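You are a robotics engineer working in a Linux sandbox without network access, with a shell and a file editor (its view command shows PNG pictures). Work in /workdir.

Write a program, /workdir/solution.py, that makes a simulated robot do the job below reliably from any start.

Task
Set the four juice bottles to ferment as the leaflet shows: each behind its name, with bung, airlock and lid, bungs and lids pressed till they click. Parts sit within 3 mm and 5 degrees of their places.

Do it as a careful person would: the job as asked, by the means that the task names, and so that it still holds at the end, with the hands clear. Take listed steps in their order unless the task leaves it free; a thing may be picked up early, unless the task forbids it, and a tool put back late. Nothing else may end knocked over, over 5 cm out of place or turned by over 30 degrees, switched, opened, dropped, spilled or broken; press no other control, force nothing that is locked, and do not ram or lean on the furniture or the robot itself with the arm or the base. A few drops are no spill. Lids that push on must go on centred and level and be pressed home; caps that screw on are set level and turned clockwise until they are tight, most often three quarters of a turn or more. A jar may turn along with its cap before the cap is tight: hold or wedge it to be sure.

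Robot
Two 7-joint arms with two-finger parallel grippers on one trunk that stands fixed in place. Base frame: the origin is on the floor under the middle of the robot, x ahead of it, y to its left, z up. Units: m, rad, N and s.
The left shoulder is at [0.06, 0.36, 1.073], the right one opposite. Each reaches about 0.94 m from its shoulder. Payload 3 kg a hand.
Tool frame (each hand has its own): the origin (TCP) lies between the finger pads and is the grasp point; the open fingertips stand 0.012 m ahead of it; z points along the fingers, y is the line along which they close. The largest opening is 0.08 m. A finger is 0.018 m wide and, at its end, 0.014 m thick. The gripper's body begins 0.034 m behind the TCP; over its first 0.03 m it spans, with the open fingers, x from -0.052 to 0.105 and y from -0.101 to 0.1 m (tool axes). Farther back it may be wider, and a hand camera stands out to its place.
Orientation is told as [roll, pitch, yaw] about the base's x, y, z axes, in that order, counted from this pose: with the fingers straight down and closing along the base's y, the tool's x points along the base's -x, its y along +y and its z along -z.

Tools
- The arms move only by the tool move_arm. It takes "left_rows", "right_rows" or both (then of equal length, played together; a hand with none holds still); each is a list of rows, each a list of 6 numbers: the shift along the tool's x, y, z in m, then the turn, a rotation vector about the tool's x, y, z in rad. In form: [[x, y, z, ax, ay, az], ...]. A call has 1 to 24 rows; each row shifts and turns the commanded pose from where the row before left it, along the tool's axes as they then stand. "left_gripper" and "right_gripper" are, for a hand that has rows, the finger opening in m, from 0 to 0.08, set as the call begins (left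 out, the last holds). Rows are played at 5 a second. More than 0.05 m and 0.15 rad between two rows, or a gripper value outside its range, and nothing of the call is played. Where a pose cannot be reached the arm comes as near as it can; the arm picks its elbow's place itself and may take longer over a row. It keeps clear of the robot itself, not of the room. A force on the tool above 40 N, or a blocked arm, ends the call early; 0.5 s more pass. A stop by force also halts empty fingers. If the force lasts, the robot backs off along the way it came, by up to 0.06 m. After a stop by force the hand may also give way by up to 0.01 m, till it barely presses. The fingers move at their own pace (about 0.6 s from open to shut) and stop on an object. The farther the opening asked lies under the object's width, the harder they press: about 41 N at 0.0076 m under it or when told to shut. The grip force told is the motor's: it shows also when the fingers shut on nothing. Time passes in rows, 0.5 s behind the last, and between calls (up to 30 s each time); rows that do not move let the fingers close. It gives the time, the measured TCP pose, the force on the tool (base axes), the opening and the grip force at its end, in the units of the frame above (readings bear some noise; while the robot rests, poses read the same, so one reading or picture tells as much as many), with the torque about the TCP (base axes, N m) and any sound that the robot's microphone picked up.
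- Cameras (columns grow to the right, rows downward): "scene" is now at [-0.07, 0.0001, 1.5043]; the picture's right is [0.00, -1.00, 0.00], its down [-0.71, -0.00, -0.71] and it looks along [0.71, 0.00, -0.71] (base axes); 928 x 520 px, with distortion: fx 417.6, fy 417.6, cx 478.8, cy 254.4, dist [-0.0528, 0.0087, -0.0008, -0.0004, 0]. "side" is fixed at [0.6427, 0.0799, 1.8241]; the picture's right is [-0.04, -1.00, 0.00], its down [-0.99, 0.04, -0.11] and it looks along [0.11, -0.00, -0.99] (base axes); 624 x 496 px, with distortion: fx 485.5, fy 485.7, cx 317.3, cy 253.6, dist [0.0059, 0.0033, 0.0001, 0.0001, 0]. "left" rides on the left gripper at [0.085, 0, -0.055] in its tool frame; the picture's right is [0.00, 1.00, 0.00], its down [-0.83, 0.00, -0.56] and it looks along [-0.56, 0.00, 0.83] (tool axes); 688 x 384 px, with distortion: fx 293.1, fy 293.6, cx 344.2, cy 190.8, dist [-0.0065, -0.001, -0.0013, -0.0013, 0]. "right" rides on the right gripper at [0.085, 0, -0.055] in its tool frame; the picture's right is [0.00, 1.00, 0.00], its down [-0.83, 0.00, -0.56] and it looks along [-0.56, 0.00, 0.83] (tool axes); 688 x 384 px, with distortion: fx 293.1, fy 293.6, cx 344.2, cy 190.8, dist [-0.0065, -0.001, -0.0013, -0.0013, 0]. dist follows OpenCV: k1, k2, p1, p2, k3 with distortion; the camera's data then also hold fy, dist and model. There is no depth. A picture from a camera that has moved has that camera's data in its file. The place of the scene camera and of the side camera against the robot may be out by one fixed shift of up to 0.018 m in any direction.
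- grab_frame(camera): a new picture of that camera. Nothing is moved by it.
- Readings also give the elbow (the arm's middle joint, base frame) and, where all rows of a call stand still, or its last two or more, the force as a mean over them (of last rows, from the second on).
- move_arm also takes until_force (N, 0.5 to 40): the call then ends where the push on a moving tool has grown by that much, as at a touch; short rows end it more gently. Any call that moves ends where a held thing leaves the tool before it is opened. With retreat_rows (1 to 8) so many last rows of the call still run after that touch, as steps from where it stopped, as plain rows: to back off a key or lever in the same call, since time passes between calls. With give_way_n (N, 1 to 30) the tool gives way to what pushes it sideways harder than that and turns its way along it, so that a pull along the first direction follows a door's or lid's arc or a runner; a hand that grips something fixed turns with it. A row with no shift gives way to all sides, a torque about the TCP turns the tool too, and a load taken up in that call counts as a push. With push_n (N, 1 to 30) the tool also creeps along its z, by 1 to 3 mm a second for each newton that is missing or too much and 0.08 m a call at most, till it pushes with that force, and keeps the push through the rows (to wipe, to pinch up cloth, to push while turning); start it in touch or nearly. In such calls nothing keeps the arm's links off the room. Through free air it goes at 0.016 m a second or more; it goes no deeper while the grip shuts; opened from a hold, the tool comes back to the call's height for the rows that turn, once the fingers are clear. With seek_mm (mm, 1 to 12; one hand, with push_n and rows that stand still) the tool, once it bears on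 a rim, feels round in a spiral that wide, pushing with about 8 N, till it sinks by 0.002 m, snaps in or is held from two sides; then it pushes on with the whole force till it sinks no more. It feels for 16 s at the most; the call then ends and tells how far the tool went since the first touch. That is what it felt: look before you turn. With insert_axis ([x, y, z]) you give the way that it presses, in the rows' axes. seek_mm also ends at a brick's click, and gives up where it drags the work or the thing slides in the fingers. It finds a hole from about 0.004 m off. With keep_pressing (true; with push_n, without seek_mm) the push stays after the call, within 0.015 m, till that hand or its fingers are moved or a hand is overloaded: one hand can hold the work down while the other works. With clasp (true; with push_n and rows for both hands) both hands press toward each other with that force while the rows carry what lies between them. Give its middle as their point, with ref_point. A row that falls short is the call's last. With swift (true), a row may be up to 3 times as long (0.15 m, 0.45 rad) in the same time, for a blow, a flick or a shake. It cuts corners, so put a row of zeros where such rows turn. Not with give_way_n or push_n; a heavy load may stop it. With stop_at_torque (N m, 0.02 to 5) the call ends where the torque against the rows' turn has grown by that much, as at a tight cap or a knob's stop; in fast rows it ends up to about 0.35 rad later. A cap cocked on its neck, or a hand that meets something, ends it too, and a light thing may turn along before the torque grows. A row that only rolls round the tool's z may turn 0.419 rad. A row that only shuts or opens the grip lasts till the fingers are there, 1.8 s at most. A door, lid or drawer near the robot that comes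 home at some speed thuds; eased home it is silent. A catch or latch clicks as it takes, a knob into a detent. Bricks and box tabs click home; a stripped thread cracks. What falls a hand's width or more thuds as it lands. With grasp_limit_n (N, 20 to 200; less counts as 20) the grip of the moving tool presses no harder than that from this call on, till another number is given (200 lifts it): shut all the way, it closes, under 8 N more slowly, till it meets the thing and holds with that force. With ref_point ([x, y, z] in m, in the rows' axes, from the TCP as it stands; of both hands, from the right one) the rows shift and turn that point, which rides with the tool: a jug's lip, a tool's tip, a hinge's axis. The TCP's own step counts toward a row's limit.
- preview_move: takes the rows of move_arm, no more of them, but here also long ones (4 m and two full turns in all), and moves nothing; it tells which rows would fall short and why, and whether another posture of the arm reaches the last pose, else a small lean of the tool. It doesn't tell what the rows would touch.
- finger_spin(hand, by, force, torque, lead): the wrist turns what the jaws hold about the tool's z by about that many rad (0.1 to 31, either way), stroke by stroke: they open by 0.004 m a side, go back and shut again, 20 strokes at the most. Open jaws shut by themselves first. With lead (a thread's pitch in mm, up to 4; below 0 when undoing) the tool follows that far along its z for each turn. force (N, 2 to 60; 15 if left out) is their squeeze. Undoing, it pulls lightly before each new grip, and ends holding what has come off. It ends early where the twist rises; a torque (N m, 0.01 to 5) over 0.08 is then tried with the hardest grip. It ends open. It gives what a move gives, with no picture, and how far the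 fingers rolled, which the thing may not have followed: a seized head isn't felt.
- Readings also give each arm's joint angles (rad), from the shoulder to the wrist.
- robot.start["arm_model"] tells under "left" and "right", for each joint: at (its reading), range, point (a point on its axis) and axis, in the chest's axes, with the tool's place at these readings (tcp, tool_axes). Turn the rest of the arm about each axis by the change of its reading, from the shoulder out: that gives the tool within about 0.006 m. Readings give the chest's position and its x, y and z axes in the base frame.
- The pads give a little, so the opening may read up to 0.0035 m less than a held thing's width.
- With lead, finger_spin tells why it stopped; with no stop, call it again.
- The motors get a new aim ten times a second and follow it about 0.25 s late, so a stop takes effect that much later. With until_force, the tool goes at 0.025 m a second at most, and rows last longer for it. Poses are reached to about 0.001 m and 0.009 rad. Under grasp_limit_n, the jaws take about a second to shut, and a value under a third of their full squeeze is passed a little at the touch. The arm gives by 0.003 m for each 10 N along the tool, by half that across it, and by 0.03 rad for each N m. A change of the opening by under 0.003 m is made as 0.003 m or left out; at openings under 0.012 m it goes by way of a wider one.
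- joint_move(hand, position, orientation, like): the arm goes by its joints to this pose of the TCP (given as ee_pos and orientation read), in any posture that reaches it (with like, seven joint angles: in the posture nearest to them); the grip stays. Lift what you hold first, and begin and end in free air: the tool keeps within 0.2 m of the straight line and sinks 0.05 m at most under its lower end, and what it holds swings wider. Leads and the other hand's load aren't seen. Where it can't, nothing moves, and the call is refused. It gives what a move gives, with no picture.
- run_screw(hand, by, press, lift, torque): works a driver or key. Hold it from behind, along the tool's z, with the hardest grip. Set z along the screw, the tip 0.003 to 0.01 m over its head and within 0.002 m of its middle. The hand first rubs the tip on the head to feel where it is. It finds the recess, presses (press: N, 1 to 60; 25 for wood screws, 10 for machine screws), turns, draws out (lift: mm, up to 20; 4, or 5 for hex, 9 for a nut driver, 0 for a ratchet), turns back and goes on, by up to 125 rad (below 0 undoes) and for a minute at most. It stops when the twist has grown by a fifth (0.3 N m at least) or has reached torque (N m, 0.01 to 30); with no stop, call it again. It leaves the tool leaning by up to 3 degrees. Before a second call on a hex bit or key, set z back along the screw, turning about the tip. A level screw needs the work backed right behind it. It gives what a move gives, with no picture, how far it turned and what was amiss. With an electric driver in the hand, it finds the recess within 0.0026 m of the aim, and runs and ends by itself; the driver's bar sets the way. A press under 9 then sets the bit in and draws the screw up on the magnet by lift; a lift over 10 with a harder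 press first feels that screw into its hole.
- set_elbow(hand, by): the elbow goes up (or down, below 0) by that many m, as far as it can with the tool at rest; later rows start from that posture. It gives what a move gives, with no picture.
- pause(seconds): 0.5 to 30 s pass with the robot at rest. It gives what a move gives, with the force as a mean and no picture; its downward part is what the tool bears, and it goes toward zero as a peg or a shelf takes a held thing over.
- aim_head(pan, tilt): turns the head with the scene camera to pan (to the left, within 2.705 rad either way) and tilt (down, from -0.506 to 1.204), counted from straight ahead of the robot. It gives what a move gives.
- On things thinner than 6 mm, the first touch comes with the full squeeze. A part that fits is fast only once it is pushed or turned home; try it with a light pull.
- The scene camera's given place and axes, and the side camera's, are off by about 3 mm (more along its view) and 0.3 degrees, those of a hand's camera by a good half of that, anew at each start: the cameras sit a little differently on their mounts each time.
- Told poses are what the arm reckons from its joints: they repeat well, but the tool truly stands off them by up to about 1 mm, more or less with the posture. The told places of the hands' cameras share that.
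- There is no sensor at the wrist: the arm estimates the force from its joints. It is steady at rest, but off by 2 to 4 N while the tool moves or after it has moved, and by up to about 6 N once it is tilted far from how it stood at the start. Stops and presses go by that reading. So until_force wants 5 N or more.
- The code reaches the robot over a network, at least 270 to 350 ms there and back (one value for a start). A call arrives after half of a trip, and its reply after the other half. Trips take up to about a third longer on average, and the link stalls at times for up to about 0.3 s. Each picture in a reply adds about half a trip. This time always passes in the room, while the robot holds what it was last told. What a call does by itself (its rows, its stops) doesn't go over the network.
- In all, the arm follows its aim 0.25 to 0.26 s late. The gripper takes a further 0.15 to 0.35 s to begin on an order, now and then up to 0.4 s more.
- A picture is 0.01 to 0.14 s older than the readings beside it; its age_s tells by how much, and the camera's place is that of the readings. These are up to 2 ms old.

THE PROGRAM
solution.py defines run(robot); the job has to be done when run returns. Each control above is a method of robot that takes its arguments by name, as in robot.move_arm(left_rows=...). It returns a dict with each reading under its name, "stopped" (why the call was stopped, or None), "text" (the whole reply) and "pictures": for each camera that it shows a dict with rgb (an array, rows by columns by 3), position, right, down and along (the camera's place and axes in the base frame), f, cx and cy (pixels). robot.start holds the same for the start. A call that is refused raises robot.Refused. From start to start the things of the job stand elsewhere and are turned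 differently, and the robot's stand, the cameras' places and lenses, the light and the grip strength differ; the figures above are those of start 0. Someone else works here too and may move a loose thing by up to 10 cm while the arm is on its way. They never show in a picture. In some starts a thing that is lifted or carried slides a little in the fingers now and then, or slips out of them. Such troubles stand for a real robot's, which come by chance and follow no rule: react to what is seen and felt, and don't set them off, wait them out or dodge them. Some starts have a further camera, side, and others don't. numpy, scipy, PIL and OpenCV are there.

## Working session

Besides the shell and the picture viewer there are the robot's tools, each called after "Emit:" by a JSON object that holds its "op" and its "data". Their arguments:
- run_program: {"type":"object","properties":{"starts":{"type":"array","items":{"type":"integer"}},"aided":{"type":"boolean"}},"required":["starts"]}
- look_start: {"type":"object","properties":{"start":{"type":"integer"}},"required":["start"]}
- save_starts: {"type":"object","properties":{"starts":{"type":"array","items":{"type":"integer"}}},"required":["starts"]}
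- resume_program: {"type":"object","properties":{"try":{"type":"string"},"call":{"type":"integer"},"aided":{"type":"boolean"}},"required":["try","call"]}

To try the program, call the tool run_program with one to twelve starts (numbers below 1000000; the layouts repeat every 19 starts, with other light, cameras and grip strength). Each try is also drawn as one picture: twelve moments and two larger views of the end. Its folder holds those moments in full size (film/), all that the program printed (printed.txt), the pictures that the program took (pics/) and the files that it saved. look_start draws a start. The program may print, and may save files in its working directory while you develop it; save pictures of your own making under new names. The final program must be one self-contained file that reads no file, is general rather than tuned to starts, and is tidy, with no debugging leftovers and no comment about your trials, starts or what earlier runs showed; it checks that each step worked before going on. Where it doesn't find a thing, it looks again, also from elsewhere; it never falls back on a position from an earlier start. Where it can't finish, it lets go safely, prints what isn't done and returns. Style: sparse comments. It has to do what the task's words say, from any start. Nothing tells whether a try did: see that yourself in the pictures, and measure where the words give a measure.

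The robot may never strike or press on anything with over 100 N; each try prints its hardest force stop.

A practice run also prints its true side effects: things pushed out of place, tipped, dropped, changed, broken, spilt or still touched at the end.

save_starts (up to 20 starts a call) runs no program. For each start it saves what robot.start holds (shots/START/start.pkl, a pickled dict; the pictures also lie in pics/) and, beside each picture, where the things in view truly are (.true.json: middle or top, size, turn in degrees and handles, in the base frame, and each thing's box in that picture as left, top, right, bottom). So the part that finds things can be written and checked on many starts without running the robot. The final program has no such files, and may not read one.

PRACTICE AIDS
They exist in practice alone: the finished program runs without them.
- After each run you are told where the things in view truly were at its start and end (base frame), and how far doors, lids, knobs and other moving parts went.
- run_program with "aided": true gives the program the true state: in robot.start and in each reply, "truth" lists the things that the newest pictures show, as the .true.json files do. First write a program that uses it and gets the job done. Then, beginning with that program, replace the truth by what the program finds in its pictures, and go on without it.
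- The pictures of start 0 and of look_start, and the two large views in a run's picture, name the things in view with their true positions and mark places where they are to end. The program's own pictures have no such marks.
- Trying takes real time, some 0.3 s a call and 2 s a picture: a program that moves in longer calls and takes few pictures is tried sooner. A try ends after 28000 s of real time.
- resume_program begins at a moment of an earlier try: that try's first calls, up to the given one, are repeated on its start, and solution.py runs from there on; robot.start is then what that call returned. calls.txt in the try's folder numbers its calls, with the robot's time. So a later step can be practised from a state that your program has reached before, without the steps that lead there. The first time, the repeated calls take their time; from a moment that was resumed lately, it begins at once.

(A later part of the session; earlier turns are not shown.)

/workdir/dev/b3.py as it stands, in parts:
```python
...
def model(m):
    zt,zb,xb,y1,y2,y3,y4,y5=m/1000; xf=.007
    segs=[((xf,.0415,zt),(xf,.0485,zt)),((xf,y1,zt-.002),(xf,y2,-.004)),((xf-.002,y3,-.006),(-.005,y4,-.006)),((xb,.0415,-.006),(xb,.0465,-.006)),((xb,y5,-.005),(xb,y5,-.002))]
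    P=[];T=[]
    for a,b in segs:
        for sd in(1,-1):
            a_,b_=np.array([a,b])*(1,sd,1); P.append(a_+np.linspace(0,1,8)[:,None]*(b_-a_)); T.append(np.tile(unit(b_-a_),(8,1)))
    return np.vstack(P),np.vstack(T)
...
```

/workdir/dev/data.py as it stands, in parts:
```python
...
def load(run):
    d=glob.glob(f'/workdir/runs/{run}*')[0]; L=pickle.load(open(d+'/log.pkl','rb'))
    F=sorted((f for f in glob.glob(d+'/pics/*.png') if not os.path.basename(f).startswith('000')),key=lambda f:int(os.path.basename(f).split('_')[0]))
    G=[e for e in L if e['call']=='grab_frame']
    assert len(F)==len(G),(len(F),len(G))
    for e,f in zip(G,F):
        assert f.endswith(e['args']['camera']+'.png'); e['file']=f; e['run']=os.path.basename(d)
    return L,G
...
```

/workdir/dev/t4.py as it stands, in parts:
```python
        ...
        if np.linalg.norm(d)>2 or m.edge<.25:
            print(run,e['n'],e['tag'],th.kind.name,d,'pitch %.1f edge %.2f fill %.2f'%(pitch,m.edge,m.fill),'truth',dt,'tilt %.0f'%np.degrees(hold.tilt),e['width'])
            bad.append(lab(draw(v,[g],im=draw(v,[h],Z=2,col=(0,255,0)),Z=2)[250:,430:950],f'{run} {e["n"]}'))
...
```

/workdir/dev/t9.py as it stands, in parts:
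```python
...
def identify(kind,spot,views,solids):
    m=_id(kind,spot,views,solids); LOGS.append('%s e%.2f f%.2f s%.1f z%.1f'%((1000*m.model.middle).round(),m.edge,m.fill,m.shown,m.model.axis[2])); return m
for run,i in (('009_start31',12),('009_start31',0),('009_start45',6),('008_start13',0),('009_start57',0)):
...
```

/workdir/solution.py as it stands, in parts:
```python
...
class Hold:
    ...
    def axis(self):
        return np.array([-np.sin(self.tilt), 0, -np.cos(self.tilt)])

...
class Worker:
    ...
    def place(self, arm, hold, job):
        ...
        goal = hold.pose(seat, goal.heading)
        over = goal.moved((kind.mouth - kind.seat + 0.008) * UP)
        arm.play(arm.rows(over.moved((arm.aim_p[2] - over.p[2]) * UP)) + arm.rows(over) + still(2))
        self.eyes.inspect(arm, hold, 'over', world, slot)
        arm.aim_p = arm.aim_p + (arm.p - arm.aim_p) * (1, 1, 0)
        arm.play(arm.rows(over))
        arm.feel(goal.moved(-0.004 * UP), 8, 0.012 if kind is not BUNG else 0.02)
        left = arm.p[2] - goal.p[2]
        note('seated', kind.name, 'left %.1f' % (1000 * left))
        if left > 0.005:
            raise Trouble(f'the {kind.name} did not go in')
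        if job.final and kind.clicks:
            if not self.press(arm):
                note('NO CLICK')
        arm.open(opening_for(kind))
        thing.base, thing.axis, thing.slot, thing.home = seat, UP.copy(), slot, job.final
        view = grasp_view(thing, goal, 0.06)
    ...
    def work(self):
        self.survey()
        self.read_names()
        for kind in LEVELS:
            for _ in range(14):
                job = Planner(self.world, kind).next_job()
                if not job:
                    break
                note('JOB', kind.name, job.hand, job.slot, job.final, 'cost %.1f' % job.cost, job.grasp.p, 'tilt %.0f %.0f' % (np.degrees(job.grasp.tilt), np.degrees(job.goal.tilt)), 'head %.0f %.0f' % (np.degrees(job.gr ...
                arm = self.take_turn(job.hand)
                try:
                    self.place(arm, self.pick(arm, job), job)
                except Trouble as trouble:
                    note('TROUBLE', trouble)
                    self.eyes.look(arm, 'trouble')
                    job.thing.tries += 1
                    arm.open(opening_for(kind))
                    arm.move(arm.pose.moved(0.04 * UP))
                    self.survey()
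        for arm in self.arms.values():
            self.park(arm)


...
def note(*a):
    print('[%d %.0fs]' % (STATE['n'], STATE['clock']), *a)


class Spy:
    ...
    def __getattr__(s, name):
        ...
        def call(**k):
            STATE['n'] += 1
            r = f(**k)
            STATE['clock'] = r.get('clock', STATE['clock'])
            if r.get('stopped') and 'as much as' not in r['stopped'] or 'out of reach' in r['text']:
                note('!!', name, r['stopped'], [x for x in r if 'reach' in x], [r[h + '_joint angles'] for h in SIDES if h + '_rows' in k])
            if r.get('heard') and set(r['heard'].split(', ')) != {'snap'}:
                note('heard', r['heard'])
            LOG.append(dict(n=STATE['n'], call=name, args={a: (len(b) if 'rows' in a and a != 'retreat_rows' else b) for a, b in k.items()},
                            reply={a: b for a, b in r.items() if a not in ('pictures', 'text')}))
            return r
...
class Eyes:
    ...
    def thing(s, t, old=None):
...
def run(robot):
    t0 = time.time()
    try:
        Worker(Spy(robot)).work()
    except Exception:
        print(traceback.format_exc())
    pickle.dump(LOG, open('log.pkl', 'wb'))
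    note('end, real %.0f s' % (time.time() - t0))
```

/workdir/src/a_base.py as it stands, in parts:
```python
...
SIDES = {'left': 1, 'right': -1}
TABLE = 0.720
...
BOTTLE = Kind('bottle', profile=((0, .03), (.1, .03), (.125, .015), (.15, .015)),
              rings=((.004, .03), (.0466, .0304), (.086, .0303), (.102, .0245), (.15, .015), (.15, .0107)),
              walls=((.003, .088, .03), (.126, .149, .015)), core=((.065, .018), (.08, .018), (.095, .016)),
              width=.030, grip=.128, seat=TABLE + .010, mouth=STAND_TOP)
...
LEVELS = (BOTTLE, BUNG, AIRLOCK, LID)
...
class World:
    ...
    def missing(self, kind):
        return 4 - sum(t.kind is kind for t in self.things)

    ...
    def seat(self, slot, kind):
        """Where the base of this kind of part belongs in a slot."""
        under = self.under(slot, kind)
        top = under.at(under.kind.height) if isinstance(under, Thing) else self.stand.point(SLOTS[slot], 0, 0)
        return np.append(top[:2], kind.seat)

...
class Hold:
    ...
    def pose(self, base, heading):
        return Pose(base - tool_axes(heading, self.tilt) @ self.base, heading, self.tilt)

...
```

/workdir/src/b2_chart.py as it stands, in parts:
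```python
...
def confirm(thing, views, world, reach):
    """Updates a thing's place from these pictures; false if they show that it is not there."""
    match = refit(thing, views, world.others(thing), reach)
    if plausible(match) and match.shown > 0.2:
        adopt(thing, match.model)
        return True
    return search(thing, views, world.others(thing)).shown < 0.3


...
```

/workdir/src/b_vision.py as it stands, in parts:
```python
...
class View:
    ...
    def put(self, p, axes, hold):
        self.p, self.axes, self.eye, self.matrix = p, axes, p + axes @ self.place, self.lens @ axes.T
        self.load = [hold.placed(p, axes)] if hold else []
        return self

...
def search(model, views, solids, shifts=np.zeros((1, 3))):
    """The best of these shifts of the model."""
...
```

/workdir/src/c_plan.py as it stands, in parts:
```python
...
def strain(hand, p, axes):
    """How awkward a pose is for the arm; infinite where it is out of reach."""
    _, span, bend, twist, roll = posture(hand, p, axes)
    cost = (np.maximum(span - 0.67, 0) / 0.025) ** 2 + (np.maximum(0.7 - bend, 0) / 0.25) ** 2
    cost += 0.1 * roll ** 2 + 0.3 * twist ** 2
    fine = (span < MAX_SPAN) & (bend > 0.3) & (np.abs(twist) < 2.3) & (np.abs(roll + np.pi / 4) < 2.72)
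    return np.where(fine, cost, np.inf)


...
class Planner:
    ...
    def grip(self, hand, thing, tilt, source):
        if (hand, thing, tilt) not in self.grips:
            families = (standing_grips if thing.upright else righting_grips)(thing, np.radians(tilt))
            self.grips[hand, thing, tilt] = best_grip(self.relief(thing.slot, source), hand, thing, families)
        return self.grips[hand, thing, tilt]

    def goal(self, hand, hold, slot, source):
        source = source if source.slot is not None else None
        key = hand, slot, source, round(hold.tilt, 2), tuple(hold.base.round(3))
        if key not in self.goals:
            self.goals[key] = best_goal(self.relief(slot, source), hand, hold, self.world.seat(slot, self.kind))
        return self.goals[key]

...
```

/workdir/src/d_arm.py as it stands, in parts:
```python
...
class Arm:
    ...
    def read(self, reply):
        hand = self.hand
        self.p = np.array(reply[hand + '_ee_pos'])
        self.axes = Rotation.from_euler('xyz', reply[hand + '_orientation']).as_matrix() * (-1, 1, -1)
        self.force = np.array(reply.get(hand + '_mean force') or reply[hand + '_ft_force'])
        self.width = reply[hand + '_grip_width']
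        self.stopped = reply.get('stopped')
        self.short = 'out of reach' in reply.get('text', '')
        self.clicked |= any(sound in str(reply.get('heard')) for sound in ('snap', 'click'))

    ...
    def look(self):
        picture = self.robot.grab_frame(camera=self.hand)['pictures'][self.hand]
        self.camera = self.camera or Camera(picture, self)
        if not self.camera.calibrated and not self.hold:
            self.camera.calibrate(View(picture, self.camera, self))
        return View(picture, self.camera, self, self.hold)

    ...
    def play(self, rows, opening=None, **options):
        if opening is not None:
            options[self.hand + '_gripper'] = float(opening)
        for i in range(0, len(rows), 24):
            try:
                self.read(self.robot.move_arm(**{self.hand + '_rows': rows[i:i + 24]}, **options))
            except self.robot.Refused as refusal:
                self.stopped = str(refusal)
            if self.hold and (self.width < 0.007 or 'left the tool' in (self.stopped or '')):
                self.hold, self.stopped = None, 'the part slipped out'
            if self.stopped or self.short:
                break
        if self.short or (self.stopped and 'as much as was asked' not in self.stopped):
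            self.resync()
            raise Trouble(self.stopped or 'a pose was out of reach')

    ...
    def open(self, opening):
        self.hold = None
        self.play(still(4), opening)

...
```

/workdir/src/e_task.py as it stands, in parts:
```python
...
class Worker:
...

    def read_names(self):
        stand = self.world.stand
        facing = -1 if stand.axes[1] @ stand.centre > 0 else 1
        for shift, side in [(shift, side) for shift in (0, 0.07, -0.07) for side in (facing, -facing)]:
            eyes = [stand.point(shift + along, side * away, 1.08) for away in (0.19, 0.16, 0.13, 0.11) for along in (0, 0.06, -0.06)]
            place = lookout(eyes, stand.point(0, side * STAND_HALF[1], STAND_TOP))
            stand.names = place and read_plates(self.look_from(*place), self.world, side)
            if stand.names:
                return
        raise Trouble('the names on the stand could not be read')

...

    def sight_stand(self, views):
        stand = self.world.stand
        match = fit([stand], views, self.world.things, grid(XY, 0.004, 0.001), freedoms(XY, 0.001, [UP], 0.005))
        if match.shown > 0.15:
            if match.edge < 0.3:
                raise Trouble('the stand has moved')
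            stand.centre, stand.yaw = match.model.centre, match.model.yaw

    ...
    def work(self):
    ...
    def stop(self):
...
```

```bash
cd /workdir; cat > src/z_log.py <<'E'


import pickle, time, traceback, sys
np.set_printoptions(precision=1, suppress=True, linewidth=200)
LOG, NOTES, STATE = [], [], {'n': 0, 'clock': 0, 'truth': None, 'worker': None}


def note(*a):
    NOTES.append(' '.join(['[%d %.0fs]' % (STATE['n'], STATE['clock'])] + [str(x) for x in a]))


class Spy:
    def __init__(s, robot):
        s._r = robot; s.start = robot.start; s.Refused = robot.Refused

    def __getattr__(s, name):
        f = getattr(s._r, name)

        def call(**k):
            STATE['n'] += 1
            r = f(**k)
            STATE['clock'] = r.get('clock', STATE['clock'])
            if name == 'grab_frame':
                STATE['truth'] = r.get('truth')
            if r.get('stopped') and 'as much as' not in r['stopped'] or 'out of reach' in r['text']:
                note('!!', name, r['stopped'], 'short' * ('out of reach' in r['text']), [(r[h + '_ee_pos'], r[h + '_joint angles']) for h in SIDES if h + '_rows' in k])
            if r.get('heard'):
                note('heard', r['heard'])
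            LOG.append(dict(n=STATE['n'], call=name, args={a: (len(b) if 'rows' in a else b) for a, b in k.items()},
                            reply={a: b for a, b in r.items() if a not in ('pictures', 'text')}))
            return r
        return call


def plain(t):
    return dict(kind=t.kind.name, base=t.base.copy(), axis=t.axis.copy(), juice=t.juice, slot=t.slot, home=t.home)


def off_truth(t):
    if not STATE['truth']:
        return ''
    name = 'stand' if isinstance(t, Stand) else t.kind.name
    c = [u for u in STATE['truth'] if u['name'].endswith(name)]
    u = min(c, key=lambda u: np.linalg.norm(u['centre'] - t.middle), default=None)
    if u is None or np.linalg.norm(u['centre'] - t.middle) > .03:
        return 'err ?'
    return 'err %s tilt %s' % (1000 * (t.middle - u['centre']), u.get('tilt'))


def wrap(owner, name):
    def deco(new):
        old = owner[name] if isinstance(owner, dict) else getattr(owner, name)
        f = lambda *a, **k: new(old, *a, **k)
        owner.__setitem__(name, f) if isinstance(owner, dict) else setattr(owner, name, f)
    return deco


@wrap(Arm, 'look')
def _(old, arm):
    view = old(arm)
    w, h = STATE['worker'].world, arm.hold
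    LOG[-1].update(tag=sys._getframe(2).f_code.co_name, hand=arm.hand, p=arm.p, axes=arm.axes, width=arm.width, cal=arm.camera.calibrated,
                   things=[plain(t) for t in w.things], stand=w.stand and (w.stand.centre.copy(), w.stand.yaw, w.stand.names),
                   hold=h and (plain(h.thing), h.base.copy(), h.axis.copy(), h.squash))
    return view


@wrap(globals(), 'refit')
def _(old, *a):
    STATE['match'] = old(*a)
    return STATE['match']


@wrap(globals(), 'confirm')
def _(old, thing, views, world, reach):
    before = thing.middle
    ok = old(thing, views, world, reach)
    m = STATE['match']
    if len(views) < 3 or not ok:
        note('  see' if ok else '  GONE', thing.kind.name, thing.slot, len(views), 'e%.2f f%.2f s%.1f' % (m.edge, m.fill, m.shown), 'moved', 1000 * (thing.middle - before),
             'dz %.1f' % (1000 * (m.model.middle - thing.middle)[2]), 'tilt %.0f' % np.degrees(np.arccos(min(1, thing.axis[2]))), off_truth(thing))
    return ok


@wrap(globals(), 'inspect')
def _(old, view, hold):
    base, tilt = hold.base, hold.tilt
    old(view, hold)
    m = search(view.load[0], [copy(view).put(view.p, view.axes, None)], [])
    d = 1000 * (hold.base - base)
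    note('  SLID' if np.linalg.norm(d) > 2.5 else '  hold', hold.thing.kind.name, 'e%.2f' % m.edge, d, 'pitch %.1f' % np.degrees(hold.tilt - tilt), 'w', view.width, off_truth(view.load[0]))


@wrap(globals(), 'chart')
def _(old, views, world):
    t0 = time.time()
    old(views, world)
    note('CHART', len(views), '%.0fs' % (time.time() - t0), 'stand', world.stand and (1000 * world.stand.centre, round(np.degrees(world.stand.yaw), 1)), 'missing', [world.missing(k) for k in LEVELS],
         'stacked', sum(t.slot is not None for t in world.things), [(t.kind.name, 1000 * t.middle, 10 * t.axis) for t in world.things if not t.upright])
    LOG[-1].setdefault('charts', []).append(dict(things=[plain(t) for t in world.things], clutter=np.uint8(np.clip((world.clutter - TABLE) * 500, 0, 255))[::2, ::2], bare=np.uint8(world.bare)[::2, ::2]))


@wrap(Worker, 'sight_stand')
def _(old, s, views):
    st = s.world.stand
    c = st.centre
    m = search(st, views, s.world.things)
    try:
        old(s, views)
    finally:
        note('  stand e%.2f s%.2f' % (m.edge, m.shown), 1000 * (st.centre - c), off_truth(st))


@wrap(Worker, 'read_names')
def _(old, s):
    old(s)
    note('NAMES', s.world.stand.names, [(t.juice, 1000 * t.base[:2]) for t in s.world.things if t.kind is BOTTLE])


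@wrap(Worker, 'carry')
def _(old, s, j):
    note('JOB', j.thing.kind.name, j.hand, j.slot, j.final, 'cost %.1f' % j.cost, 1000 * j.grip.pose.p, 'tilt %.0f %.0f' % (np.degrees(j.grip.pose.tilt), np.degrees(j.goal.tilt)),
         'head %.0f %.0f' % (np.degrees(j.grip.pose.heading), np.degrees(j.goal.heading)), 'open', j.grip.opening)
    try:
        old(s, j)
    except Trouble as t:
        note('TROUBLE', t)
        raise
    if j.slot is not None and j.final and not j.thing.home:
        note('NOT HOME', 1000 * (j.thing.base - s.world.seat(j.slot, j.thing.kind)))


@wrap(Worker, 'lower')
def _(old, s, arm, goal, *a):
    n = STATE['n']
    ok = old(s, arm, goal, *a)
    note('  lower' if ok and STATE['n'] - n < 4 else '  BLOCKED', ok, STATE['n'] - n, 'left %.1f' % (1000 * (arm.p[2] - goal.p[2])), 'F', arm.force)
    return ok


@wrap(Worker, 'press')
def _(old, s, arm):
    n = len(LOG)
    old(s, arm)
    note('  press' if arm.clicked else '  SILENT', [round((e['reply'].get(arm.hand + '_mean force') or e['reply'][arm.hand + '_ft_force'])[2]) for e in LOG[n:]])


def run(robot):
    t0 = time.time()
    try:
        worker = STATE['worker'] = Worker(Spy(robot))
        try:
            worker.work()
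        finally:
            worker.stop()
    except Exception:
        print(traceback.format_exc())
    note('end, real %.0f s' % (time.time() - t0))
    pickle.dump(LOG, open('log.pkl', 'wb'))
    open('notes.txt', 'w').write('\n'.join(NOTES) + '\n')
    print(NOTES[-1])
E
cat > dev/build.sh <<'E'
cd /workdir/src; cat a_base.py b_vision.py b2_chart.py c_plan.py d_arm.py e_task.py $@ > ../solution.py; cd ..; python3 -c "import solution" && wc -l solution.py; rm -rf __pycache__
E
for f in a_base b_vision b2_chart c_plan d_arm; do python3 - <<E
s=open('/workdir/src/$f.py').read().rstrip('\n')+'\n\n\n'; open('/workdir/src/$f.py','w').write(s)
E
done; sh dev/build.sh z_log.py; python3 -m pyflakes solution.py 2>&1 | head
```

```text
1866 solution.py
python3.13: No module named pyflakes
```

Emit:
{"op": "run_program", "data": {"starts": [100,103,114,115], "aided": true}}

```text
start 100: the program ran to its end; ended at 3902 s after 1683 calls; force stops 0; side effects: none; picture: runs/010_start100/film.png
truly, at the start (base frame, m): oak bottle stand middle [0.729, -0.111, 0.742], turned -6.0 degrees; apple juice bottle middle [0.757, 0.3, 0.803], turned 4.0 degrees; clear airlock middle [0.618, -0.397, 0.769], turned -90.0 degrees; pear juice bottle middle [0.645, 0.304, 0.803], turned -103.0 degrees; clear airlock middle [0.681, -0.397, 0.769], turned -90.0 degrees; plum juice bottle middle [0.718, 0.189, 0.803], turned -103.0 degrees; clear airlock middle [0.744, -0.397, 0.769], turned -90.0 degrees; cherry juice bottle middle [0.624, 0.21, 0.803], turned -103.0 degrees; clear airlock middle [0.807, -0.397, 0.769], turned -90.0 degrees; bored bung middle [0.618, -0.273, 0.741], turned -90.0 degrees; white airlock lid middle [0.618, -0.335, 0.735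], turned -90.0 degrees; bored bung middle [0.681, -0.273, 0.741], turned -90.0 degrees; white airlock lid middle [0.681, -0.335, 0.735], turned -90.0 degrees; bored bung middle [0.757, -0.272, 0.741], turned 66.0 degrees; white airlock lid middle [0.744, -0.335, 0.735], turned -90.0 degrees; bored bung middle [0.807, -0.273, 0.741], turned -90.0 degrees
truly, at the end (base frame, m): oak bottle stand middle [0.729, -0.111, 0.742], turned -6.0 degrees; apple juice bottle middle [0.617, -0.1, 0.805], turned -34.0 degrees; clear airlock middle [0.69, -0.107, 0.911], turned -86.0 degrees; pear juice bottle middle [0.69, -0.107, 0.805], turned -51.0 degrees; clear airlock middle [0.843, -0.123, 0.911], turned 69.0 degrees; plum juice bottle middle [0.767, -0.115, 0.805], turned 178.0 degrees; clear airlock middle [0.617, -0.099, 0.911], turned -54.0 degrees; cherry juice bottle middle [0.842, -0.123, 0.805], turned -143.0 degrees; clear airlock middle [0.768, -0.116, 0.911], turned -2.0 degrees; bored bung middle [0.69, -0.107, 0.881], turned -133.0 degrees; white airlock lid middle [0.768, -0.116, 0.947], turned -90.0 degrees; bored bung middle [0.617, -0.1, 0.881], turned 169.0 degrees; white airlock lid middle [0.69, -0.107, 0.947], turned 99.0 degrees; bored bung middle [0.767, -0.115, 0.881], turned 114.0 degrees; white airlock lid middle [0.843, -0.123, 0.947], turned 5.0 degrees; bored bung middle [0.842, -0.123, 0.881], turned -40.0 degrees
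Looking again: the bung did not go in
Looking again: a pose was out of reach
Looking again: the bung did not go in
Looking again: the bung did not go in
Looking again: the bung did not go in
Looking again: the bung did not go in
Looking again: the bung did not go in
Looking again: the bung did not go in
Looking again: the bung is not where it was
Looking again: stopped in row 17 (right hand): the arm was blocked; the commanded pose is now the measured one
Looking again: the lid is not where it was
Looking again: the lid is not where it was
Looking again: the lid is not where it was
Looking again: stopped in row 7 (right hand): the arm was blocked (forearm on something outside); the commanded pose is now the measured one
Looking again: the lid did not go in
Looking again: the lid did not go in
Looking again: the fingers met something
Looking again: the fingers met something
Looking again: the fingers met something
Looking again: the lid is not where it was
All four bottles are set to ferment.
[1683 3902s] end, real 4973 s

start 103: the program ran to its end; ended at 997 s after 501 calls; force stops 0; side effects: none; picture: runs/010_start103/film.png
truly, at the start (base frame, m): oak bottle stand middle [0.739, 0.071, 0.742], turned 0.0 degrees; apple juice bottle middle [0.715, 0.36, 0.803], turned -84.0 degrees; clear airlock middle [0.598, -0.332, 0.769], turned -87.0 degrees; pear juice bottle middle [0.62, 0.35, 0.803], turned -84.0 degrees; clear airlock middle [0.681, -0.385, 0.735], turned -158.0 degrees; plum juice bottle middle [0.718, 0.259, 0.803], turned 50.0 degrees; clear airlock middle [0.724, -0.325, 0.769], turned -87.0 degrees; cherry juice bottle middle [0.63, 0.254, 0.803], turned -84.0 degrees; clear airlock middle [0.787, -0.322,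 0.769], turned -87.0 degrees; bored bung middle [0.592, -0.208, 0.741], turned -87.0 degrees; white airlock lid middle [0.595, -0.27, 0.735], turned -87.0 degrees; bored bung middle [0.655, -0.204, 0.741], turned -87.0 degrees; white airlock lid middle [0.658, -0.266, 0.735], turned -87.0 degrees; bored bung middle [0.718, -0.201, 0.741], turned -87.0 degrees; white airlock lid middle [0.721, -0.263, 0.735], turned -87.0 degrees; bored bung middle [0.781, -0.198, 0.741], turned -87.0 degrees
truly, at the end (base frame, m): oak bottle stand middle [0.739, 0.071, 0.742], turned 0.0 degrees; apple juice bottle middle [0.625, 0.072, 0.805], turned -114.0 degrees; clear airlock middle [0.625, 0.072, 0.911], turned -47.0 degrees; pear juice bottle middle [0.702, 0.072, 0.805], turned -103.0 degrees; clear airlock middle [0.777, 0.07, 0.911], turned -12.0 degrees; plum juice bottle middle [0.776, 0.07, 0.805], turned 42.0 degrees; clear airlock middle [0.702, 0.072, 0.911], turned 63.0 degrees; cherry juice bottle middle [0.853, 0.07, 0.805], turned -174.0 degrees; clear airlock middle [0.853, 0.07, 0.911], turned 153.0 degrees; bored bung middle [0.853, 0.07, 0.881], turned 16.0 degrees; white airlock lid middle [0.853, 0.07, 0.947], turned -77.0 degrees; bored bung middle [0.625, 0.072, 0.881], turned -111.0 degrees; white airlock lid middle [0.777, 0.07, 0.947], turned 73.0 degrees; bored bung middle [0.702, 0.072, 0.881], turned -83.0 degrees; white airlock lid middle [0.702, 0.072, 0.947], turned 23.0 degrees; bored bung middle [0.776, 0.07, 0.881], turned -6.0 degrees
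Looking again: the part slipped out
Looking again: the airlock is not where it was
All four bottles are set to ferment.
[501 997s] end, real 1316 s

start 114: the program ran to its end; ended at 1041 s after 493 calls; force stops 0; side effects: none; picture: runs/010_start114/film.png
truly, at the start (base frame, m): oak bottle stand middle [0.746, 0.046, 0.742], turned -135.0 degrees; apple juice bottle middle [0.76, 0.385, 0.803], turned -97.0 degrees; clear airlock middle [0.667, -0.286, 0.769], turned -84.0 degrees; pear juice bottle middle [0.664, 0.397, 0.803], turned -97.0 degrees; clear airlock middle [0.738, -0.338, 0.735], turned 7.0 degrees; plum juice bottle middle [0.748, 0.26, 0.803], turned -104.0 degrees; clear airlock middle [0.792, -0.273, 0.769], turned -84.0 degrees; cherry juice bottle middle [0.652, 0.302, 0.803], turned -97.0 degrees; clear airlock middle [0.855, -0.266, 0.769], turned -84.0 degrees; bored bung middle [0.654, -0.162, 0.741], turned -84.0 degrees; white airlock lid middle [0.66, -0.224, 0.735], turned -84.0 degrees; bored bung middle [0.717, -0.156, 0.741], turned -84.0 degrees; white airlock lid middle [0.72, -0.207, 0.735], turned -9.0 degrees; bored bung middle [0.795, -0.147, 0.741], turned 37.0 degrees; white airlock lid middle [0.786, -0.211, 0.735], turned -84.0 degrees; bored bung middle [0.859, -0.141, 0.741], turned -61.0 degrees
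truly, at the end (base frame, m): oak bottle stand middle [0.746, 0.046, 0.742], turned -135.0 degrees; apple juice bottle middle [0.828, 0.125, 0.805], turned -158.0 degrees; clear airlock middle [0.72, 0.02, 0.911], turned -65.0 degrees; pear juice bottle middle [0.774, 0.072, 0.805], turned -118.0 degrees; clear airlock middle [0.664, -0.034, 0.911], turned -150.0 degrees; plum juice bottle middle [0.72, 0.02, 0.805], turned -125.0 degrees; clear airlock middle [0.828, 0.125, 0.911], turned -55.0 degrees; cherry juice bottle middle [0.664, -0.035, 0.805], turned -118.0 degrees; clear airlock middle [0.774, 0.072, 0.911], turned -22.0 degrees; bored bung middle [0.828, 0.125, 0.881], turned -55.0 degrees; white airlock lid middle [0.828, 0.125, 0.947], turned -115.0 degrees; bored bung middle [0.72, 0.02, 0.881], turned -98.0 degrees; white airlock lid middle [0.774, 0.072, 0.947], turned -138.0 degrees; bored bung middle [0.774, 0.072, 0.881], turned 120.0 degrees; white airlock lid middle [0.72, 0.02, 0.947], turned -104.0 degrees; bored bung middle [0.664, -0.035, 0.881], turned -136.0 degrees
Looking again: the lid is not where it was
Looking again: the lid is not where it was
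All four bottles are set to ferment.
[493 1041s] end, real 1343 s

start 115: the program ran to its end; ended at 2123 s after 1110 calls; force stops 0; side effects: none; picture: runs/010_start115/film.png
truly, at the start (base frame, m): oak bottle stand middle [0.717, -0.031, 0.742], turned -30.0 degrees; apple juice bottle middle [0.675, 0.352, 0.803], turned -88.0 degrees; clear airlock middle [0.617, -0.347, 0.769], turned -90.0 degrees; pear juice bottle middle [0.579, 0.349, 0.803], turned -88.0 degrees; clear airlock middle [0.685, -0.413, 0.735], turned 39.0 degrees; plum juice bottle middle [0.695, 0.246, 0.803], turned 170.0 degrees; clear airlock middle [0.744, -0.347, 0.769], turned -90.0 degrees; cherry juice bottle middle [0.582, 0.253, 0.803], turned -88.0 degrees; clear airlock middle [0.806, -0.347, 0.769], turned -90.0 degrees; bored bung middle [0.617, -0.223, 0.741], turned -90.0 degrees; white airlock lid middle [0.617, -0.285, 0.735], turned -90.0 degrees; bored bung middle [0.68, -0.223, 0.741], turned -90.0 degrees; white airlock lid middle [0.68, -0.285, 0.735], turned -90.0 degrees; bored bung middle [0.728, -0.223, 0.741], turned 22.0 degrees; white airlock lid middle [0.743, -0.285, 0.735], turned -90.0 degrees; bored bung middle [0.806, -0.223, 0.741], turned -90.0 degrees
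truly, at the end (base frame, m): oak bottle stand middle [0.717, -0.031, 0.742], turned -30.0 degrees; apple juice bottle middle [0.62, 0.027, 0.805], turned -118.0 degrees; clear airlock middle [0.685, -0.012, 0.911], turned -41.0 degrees; pear juice bottle middle [0.685, -0.012, 0.805], turned -88.0 degrees; clear airlock middle [0.75, -0.051, 0.911], turned -108.0 degrees; plum juice bottle middle [0.75, -0.052, 0.805], turned 91.0 degrees; clear airlock middle [0.619, 0.027, 0.911], turned -60.0 degrees; cherry juice bottle middle [0.815, -0.088, 0.805], turned -119.0 degrees; clear airlock middle [0.815, -0.088, 0.911], turned -60.0 degrees; bored bung middle [0.685, -0.012, 0.881], turned -147.0 degrees; white airlock lid middle [0.619, 0.027, 0.947], turned -130.0 degrees; bored bung middle [0.62, 0.027, 0.881], turned 174.0 degrees; white airlock lid middle [0.685, -0.012, 0.947], turned -101.0 degrees; bored bung middle [0.75, -0.052, 0.881], turned 13.0 degrees; white airlock lid middle [0.75, -0.051, 0.947], turned -112.0 degrees; bored bung middle [0.815, -0.088, 0.881], turned -111.0 degrees
Looking again: the bung did not go in
Looking again: the bung did not go in
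Looking again: the bung did not go in
Looking again: the bung did not go in
Looking again: the bung did not go in
Looking again: the bung did not go in
Looking again: the bung did not go in
Looking again: the bung did not go in
Looking again: the part slipped out
Looking again: the airlock did not go in
Looking again: the airlock has slid in the fingers
Looking again: a pose was out of reach
All four bottles are set to ferment.
[1110 2123s] end, real 2860 s
```

```bash
cd /workdir; wc -l src/*; ls runs/010_start100; grep -n "JOB\|TROUBLE\|!!\|CHART\|NAMES\|SILENT\|NOT HOME\|GONE" runs/010_start100/notes.txt | cut -c1-250 | head -150
```

```text
  348 src/a_base.py
  296 src/b2_chart.py
  218 src/b_vision.py
  418 src/c_plan.py
  118 src/d_arm.py
  307 src/e_task.py
  157 src/z_aided.py
  161 src/z_log.py
 2023 total
calls.txt
film
film.png
log.pkl
notes.txt
pics
printed.txt
solution.py
1:[14 25s] CHART 6 7s stand (array([ 729.2, -110. ]), np.float64(174.0)) missing [0, 0, 0, 0] stacked 0 [('lid', array([ 618.4, -334.1,  734.5]), array([  0.,   0., -10.])), ('lid', array([ 744.5, -334.1,  734.5]), array([  0.,   0., -10.])), ('lid',
2:[20 50s] NAMES ('cherry', 'plum', 'pear', 'apple') [('plum', array([717.9, 189.9])), ('pear', array([645.5, 304.5])), ('cherry', array([624.1, 210.9])), ('apple', array([757.5, 300.8]))]
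3:[20 50s] JOB bottle left 1 True cost 3.3 [717.9 189.9 870.4] tilt 20 20 head 50 -30 open 0.052
15:[39 90s] JOB bottle right 0 True cost 1.4 [624.1 210.9 870.4] tilt 20 20 head 80 40 open 0.052
27:[59 133s] JOB bottle left 2 True cost 0.8 [645.5 304.5 869.4] tilt 10 10 head -90 -40 open 0.052
39:[79 173s] JOB bottle left 3 True cost 0.0 [757.5 300.8 868. ] tilt 0 -0 head 0 -40 open 0.052
51:[97 207s] JOB bung right 0 True cost 1.6 [ 618.3 -272.3  756.9] tilt -20 -20 head 20 160 open 0.044
74:[153 297s] TROUBLE the bung did not go in
76:[188 372s]   GONE bung None 6 e0.11 f0.57 s4.0 moved [0. 0. 0.] dz 2.6 tilt 0 err [-13.7  -4.7  11.2] tilt 0
77:[188 372s] CHART 6 4s stand (array([ 729.2, -110. ]), np.float64(174.0)) missing [0, 0, 0, 0] stacked 4 [('lid', array([ 618.8, -334.2,  734.5]), array([  0.,   0., -10.])), ('lid', array([ 745. , -334.2,  734.5]), array([  0.,   0., -10.])), ('li
78:[188 372s] JOB bung right 0 True cost 1.6 [ 631.7 -267.8  756.9] tilt -20 -20 head 10 160 open 0.044
88:[204 409s] !! move_arm None short [([0.8353, -0.1209, 0.9116], [0.162, 1.26, 0.476, 0.511, -0.471, 1.395, -2.578])]
89:[204 409s] TROUBLE a pose was out of reach
91:[239 486s] CHART 6 3s stand (array([ 729.1, -110.1]), np.float64(174.0)) missing [0, 0, 0, 0] stacked 4 [('lid', array([ 618.7, -334.3,  734.5]), array([  0.,   0., -10.])), ('lid', array([ 744.7, -334.3,  734.5]), array([  0.,   0., -10.])), ('li
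92:[239 486s] JOB bung right 0 True cost 2.0 [ 807.6 -272.   755.9] tilt 10 10 head -30 20 open 0.044
106:[262 535s] JOB bung right 1 True cost 0.2 [ 758.2 -271.2  754.5] tilt 0 -0 head 20 -50 open 0.044
125:[299 600s] TROUBLE the bung did not go in
127:[320 643s] CHART 6 2s stand (array([ 729.4, -110. ]), np.float64(174.0)) missing [0, 0, 0, 0] stacked 5 [('lid', array([ 618.8, -334.3,  734.5]), array([  0.,   0., -10.])), ('lid', array([ 744.8, -334.2,  734.5]), array([  0.,   0., -10.])), ('l
128:[320 643s] JOB bung right 1 True cost 0.7 [ 681.8 -272.3  754.5] tilt 0 -0 head -30 -50 open 0.044
151:[375 732s] TROUBLE the bung did not go in
153:[395 773s] CHART 6 3s stand (array([ 729., -110.]), np.float64(174.1)) missing [0, 0, 0, 0] stacked 5 [('lid', array([ 618.9, -334.3,  734.5]), array([  0.,   0., -10.])), ('lid', array([ 744.8, -334.3,  734.5]), array([  0.,   0., -10.])), ('lid
154:[395 773s] JOB bung right 1 True cost 1.3 [ 766.6 -268.3  754.5] tilt 0 -0 head -30 -50 open 0.044
174:[431 842s] JOB bung right 3 True cost 1.3 [ 642.1 -266.9  755.9] tilt -10 -10 head -40 30 open 0.044
197:[485 921s] TROUBLE the bung did not go in
199:[521 999s] CHART 6 3s stand (array([ 729.3, -110. ]), np.float64(174.1)) missing [0, 0, 0, 0] stacked 6 [('lid', array([ 619.1, -334.7,  734.5]), array([  0.,   0., -10.])), ('lid', array([ 745.4, -334.6,  734.5]), array([  0.,   0., -10.])), ('l
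200:[521 999s] JOB bung right 3 True cost 1.7 [ 690.9 -278.   755.9] tilt -10 -10 head 20 30 open 0.044
223:[576 1089s] TROUBLE the bung did not go in
225:[596 1129s] CHART 6 3s stand (array([ 729.3, -110. ]), np.float64(174.0)) missing [0, 0, 0, 0] stacked 6 [('lid', array([ 619. , -334.5,  734.5]), array([  0.,   0., -10.])), ('lid', array([ 745.3, -334.5,  734.5]), array([  0.,   0., -10.])), ('
226:[596 1129s] JOB bung right 3 True cost 2.7 [ 648.1 -272.2  755.9] tilt -10 -10 head 40 30 open 0.044
249:[651 1224s] TROUBLE the bung did not go in
251:[671 1265s] CHART 6 3s stand (array([ 729.4, -109.9]), np.float64(174.0)) missing [0, 0, 0, 0] stacked 6 [('lid', array([ 619.1, -334.4,  734.5]), array([  0.,   0., -10.])), ('lid', array([ 745.4, -334.5,  734.5]), array([  0.,   0., -10.])), ('
252:[671 1265s] JOB bung right 3 True cost 3.0 [ 697.  -276.   754.5] tilt 0 -0 head 140 30 open 0.044
266:[693 1314s] JOB bung right 2 True cost 3.4 [ 651.2 -269.6  755.9] tilt -10 -10 head 70 20 open 0.044
285:[730 1373s] TROUBLE the bung did not go in
287:[764 1448s] CHART 6 3s stand (array([ 729.1, -109.8]), np.float64(174.0)) missing [0, 0, 0, 0] stacked 7 [('lid', array([ 619.3, -334.2,  734.5]), array([  0.,   0., -10.])), ('lid', array([ 745.6, -334.5,  734.5]), array([  0.,   0., -10.])), ('
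288:[764 1448s] JOB bung right 2 True cost 4.7 [ 656.5 -258.3  755.9] tilt -10 -10 head -70 20 open 0.044
290:[769 1462s]   GONE bung None 1 e0.14 f0.00 s1.0 moved [0. 0. 0.] dz -7.8 tilt 0 err ?
291:[769 1462s] TROUBLE the bung is not where it was
292:[784 1492s] CHART 6 3s stand (array([ 729.3, -110. ]), np.float64(174.0)) missing [0, 0, 0, 0] stacked 7 [('lid', array([ 619.2, -334.2,  734.5]), array([  0.,   0., -10.])), ('lid', array([ 745.5, -334.6,  734.5]), array([  0.,   0., -10.])), ('
293:[784 1492s] JOB bung right 2 True cost 0.3 [ 692.2 -287.9  755.9] tilt -10 -10 head 50 20 open 0.044
313:[820 1558s] JOB airlock right 0 True cost 1.6 [ 682.2 -396.4  788. ] tilt -20 -20 head 0 160 open 0.044
325:[839 1594s] JOB airlock right 1 True cost 0.3 [ 808.4 -396.6  786. ] tilt 0 -0 head 0 90 open 0.044
337:[858 1631s] JOB airlock right 3 True cost 0.0 [ 745.4 -396.5  786. ] tilt 0 -0 head 0 30 open 0.044
349:[876 1664s] JOB airlock right 2 True cost 0.2 [ 619.2 -396.1  787.4] tilt -10 -10 head 0 0 open 0.044
361:[894 1697s] JOB lid right None True cost 9.2 [ 622.4 -330.4  749.7] tilt -57 33 head 50 90 open 0.051
362:[895 1705s] !! move_arm stopped in row 17 (right hand): the arm was blocked; the commanded pose is now the measured one  [([0.6457, -0.3046, 0.8562], [0.293, 0.941, -0.021, 1.257, -0.496, 1.81, -0.492])]
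363:[895 1705s] TROUBLE stopped in row 17 (right hand): the arm was blocked; the commanded pose is now the measured one
364:[910 1734s] CHART 6 3s stand (array([ 729.2, -110. ]), np.float64(173.9)) missing [0, 0, 0, 0] stacked 12 [('lid', array([ 619.3, -334.3,  734.5]), array([  0.,   0., -10.])), ('lid', array([ 745.5, -334.5,  734.5]), array([  0.,   0., -10.])), (
365:[910 1734s] JOB lid right None True cost 10.1 [ 616.8 -330.   749.7] tilt -57 33 head 120 90 open 0.051
369:[924 1773s]   GONE lid None 1 e0.51 f0.10 s1.0 moved [0. 0. 0.] dz -0.6 tilt 90 err [ 0.6 -0.   0.2] tilt 90
370:[924 1773s] TROUBLE the lid is not where it was
371:[940 1805s] CHART 6 14s stand (array([ 729.5, -110.2]), np.float64(173.9)) missing [0, 0, 0, 1] stacked 12 [('lid', array([ 745.4, -334.4,  734.5]), array([  0.,   0., -10.])), ('lid', array([ 682.3, -334.3,  734.5]), array([  0.,   0., -10.])), 
372:[966 1888s] CHART 16 25s stand (array([ 729. , -110.3]), np.float64(173.9)) missing [0, 0, 0, 1] stacked 12 [('lid', array([ 744.3, -333.6,  734.5]), array([  0.,   0., -10.])), ('lid', array([ 681.5, -333.7,  734.5]), array([  0.,   0., -10.])),
373:[966 1888s] JOB lid right None True cost 10.4 [ 679.  -329.4  749.7] tilt -57 33 head 120 90 open 0.051
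377:[980 1949s]   GONE lid None 1 e0.55 f0.18 s1.0 moved [0. 0. 0.] dz -0.3 tilt 90 err [ 0.4 -0.2  0.3] tilt 90
378:[980 1949s] TROUBLE the lid is not where it was
379:[995 1980s] CHART 6 13s stand (array([ 729.5, -110.4]), np.float64(173.9)) missing [0, 0, 0, 2] stacked 12 [('lid', array([ 745.4, -334.6,  734.5]), array([  0.,   0., -10.])), ('lid', array([ 808.3, -334.7,  734.5]), array([  0.,   0., -10.]))]
380:[1021 2063s] CHART 16 29s stand (array([ 729. , -110.4]), np.float64(173.9)) missing [0, 0, 0, 2] stacked 12 [('lid', array([ 744.1, -333.7,  734.5]), array([  0.,   0., -10.])), ('lid', array([ 806.9, -333.7,  734.5]), array([  0.,   0., -10.]))
381:[1021 2063s] JOB lid right None True cost 10.7 [ 740.9 -329.8  747.4] tilt -55 35 head 130 90 open 0.051
385:[1034 2123s]   GONE lid None 1 e0.58 f0.05 s1.0 moved [0. 0. 0.] dz -0.9 tilt 90 err [-5.1 -1.3  0.2] tilt 88
386:[1034 2123s] TROUBLE the lid is not where it was
387:[1049 2154s] CHART 6 14s stand (array([ 729.6, -110.5]), np.float64(173.9)) missing [0, 0, 0, 3] stacked 12 [('lid', array([ 808.3, -334.6,  734.5]), array([  0.,   0., -10.]))]
388:[1075 2237s] CHART 16 30s stand (array([ 729.2, -110.5]), np.float64(173.9)) missing [0, 0, 0, 3] stacked 12 [('lid', array([ 807. , -334. ,  734.5]), array([  0.,   0., -10.]))]
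389:[1075 2237s] JOB lid right None True cost 10.5 [ 805.3 -329.3  744.9] tilt 32 -58 head -70 -90 open 0.051
393:[1082 2282s] !! move_arm stopped in row 7 (right hand): the arm was blocked (forearm on something outside); the commanded pose is now the measured one  [([0.8095, -0.3307, 0.7585], [-2.281, -1.508, 2.028, 1.304, 0.826, 0.827, 1.164])]
394:[1082 2282s] TROUBLE stopped in row 7 (right hand): the arm was blocked (forearm on something outside); the commanded pose is now the measured one
395:[1097 2312s] CHART 6 12s stand (array([ 729.9, -110.2]), np.float64(173.9)) missing [0, 0, 0, 3] stacked 12 [('lid', array([ 808.2, -334.3,  734.5]), array([  0.,   0., -10.]))]
396:[1123 2393s] CHART 16 28s stand (array([ 729.2, -110.3]), np.float64(173.9)) missing [0, 0, 0, 3] stacked 12 [('lid', array([ 806.8, -334. ,  734.5]), array([  0.,   0., -10.]))]
397:[1123 2393s] JOB lid right None True cost 11.7 [ 804.3 -329.7  747.4] tilt -55 35 head 120 120 open 0.051
402:[1136 2453s] JOB lid right 0 True cost 1.7 [ 582.6 -500.7  742.3] tilt -53 35 head 112 60 open 0.051
425:[1190 2536s] TROUBLE the lid did not go in
427:[1210 2580s] CHART 6 14s stand (array([ 729.9, -110.4]), np.float64(173.8)) missing [0, 0, 0, 3] stacked 12 [('lid', array([ 588.3, -511.5,  738.6]), array([-5.4,  8.4, -0.1]))]
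428:[1236 2665s] CHART 16 29s stand (array([ 729.2, -110.3]), np.float64(173.8)) missing [0, 0, 0, 3] stacked 12 [('lid', array([ 587.6, -511.3,  738.6]), array([-5.2,  8.5, -0.1]))]
429:[1236 2665s] JOB lid right 0 True cost 6.1 [ 582.3 -502.8  742. ] tilt -51 40 head 122 60 open 0.051
452:[1292 2786s] TROUBLE the lid did not go in
454:[1312 2830s]   GONE lid None 6 e0.15 f0.84 s2.5 moved [0. 0. 0.] dz 3.1 tilt 94 err ?
455:[1312 2830s] CHART 6 14s stand (array([ 729.9, -110. ]), np.float64(173.9)) missing [0, 0, 0, 3] stacked 12 [('lid', array([ 599.4, -540.8,  726.5]), array([  0.,   0., -10.]))]
456:[1335 2901s] CHART 16 31s stand (array([ 729.3, -110.1]), np.float64(173.8)) missing [0, 0, 0, 3] stacked 12 [('lid', array([ 599. , -538.7,  726.5]), array([  0.,   0., -10.]))]
457:[1335 2901s] JOB lid right None True cost 11.2 [ 600.7 -543.4  739.4] tilt -55 35 head -70 120 open 0.051
461:[1342 2947s] TROUBLE the fingers met something
462:[1357 2977s] CHART 6 14s stand (array([ 729.6, -109.9]), np.float64(173.9)) missing [0, 0, 0, 3] stacked 12 [('lid', array([ 599.2, -539.7,  726.5]), array([  0.,   0., -10.]))]
463:[1380 3045s] CHART 16 28s stand (array([ 728.8, -109.7]), np.float64(174.0)) missing [0, 0, 0, 3] stacked 12 [('lid', array([ 599.1, -539.2,  726.5]), array([  0.,   0., -10.]))]
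464:[1380 3045s] JOB lid right None True cost 10.1 [ 601.6 -534.9  739.4] tilt -55 35 head 60 60 open 0.051
468:[1387 3088s] TROUBLE the fingers met something
469:[1402 3118s] CHART 6 15s stand (array([ 730. , -110.1]), np.float64(173.8)) missing [0, 0, 0, 3] stacked 12 [('lid', array([ 599.2, -539.6,  726.5]), array([  0.,   0., -10.]))]
470:[1426 3191s] CHART 16 29s stand (array([ 729. , -109.9]), np.float64(173.9)) missing [0, 0, 0, 3] stacked 12 [('lid', array([ 599. , -538.4,  726.5]), array([  0.,   0., -10.]))]
471:[1426 3191s] JOB lid right None True cost 11.4 [ 598.1 -543.3  739.4] tilt -55 35 head -100 120 open 0.051
475:[1434 3239s] TROUBLE the fingers met something
476:[1449 3270s] CHART 6 15s stand (array([ 729.7, -110.1]), np.float64(173.9)) missing [0, 0, 0, 3] stacked 12 [('lid', array([ 599.2, -541.1,  726.5]), array([  0.,   0., -10.]))]
477:[1471 3337s] CHART 16 28s stand (array([ 728.9, -109.9]), np.float64(173.9)) missing [0, 0, 0, 3] stacked 12 [('lid', array([ 598.8, -538.9,  726.5]), array([  0.,   0., -10.]))]
478:[1471 3337s] JOB lid right None True cost 10.6 [ 599.7 -543.8  736.9] tilt 32 -58 head 100 -90 open 0.051
480:[1477 3380s]   GONE lid None 1 e0.03 f0.30 s1.0 moved [0. 0. 0.] dz 7.5 tilt 180 err ?
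481:[1477 3380s] TROUBLE the lid is not where it was
482:[1492 3413s] CHART 6 12s stand (array([ 729.7, -110.1]), np.float64(173.9)) missing [0, 0, 0, 4] stacked 12 []
483:[1518 3496s] CHART 16 29s stand (array([ 729.1, -110.2]), np.float64(173.9)) missing [0, 0, 0, 4] stacked 12 []
484:[1557 3618s] CHART 16 14s stand (array([ 729.1, -110.3]), np.float64(173.9)) missing [0, 0, 0, 0] stacked 12 [('lid', array([ 598.6, -539.2,  726.5]), array([  0.,   0., -10.])), ('lid', array([ 695.5, -583.4,  738.7]), array([  0. , -10. ,   0.4
485:[1557 3618s] JOB lid right 0 True cost 0.6 [ 594.4 -591.8  743.1] tilt -51 35 head -89 60 open 0.051
499:[1580 3678s] JOB lid right 2 True cost 1.1 [ 695.5 -592.8  743.1] tilt -38 50 head -90 130 open 0.051
515:[1607 3733s] JOB lid right 1 True cost 1.5 [ 659.9 -520.2  743.3] tilt -42 45 head -90 90 open 0.051
531:[1634 3797s] JOB lid right None True cost 10.6 [ 600.3 -543.9  739.4] tilt -55 35 head -70 60 open 0.051
536:[1647 3828s] JOB lid right 3 True cost 1.7 [ 732.9 -459.9  739.8] tilt -28 60 head 69 130 open 0.051
550:[1682 3895s] CHART 6 4s stand (array([ 729.9, -110.1]), np.float64(173.9)) missing [0, 0, 0, 0] stacked 16 []
```

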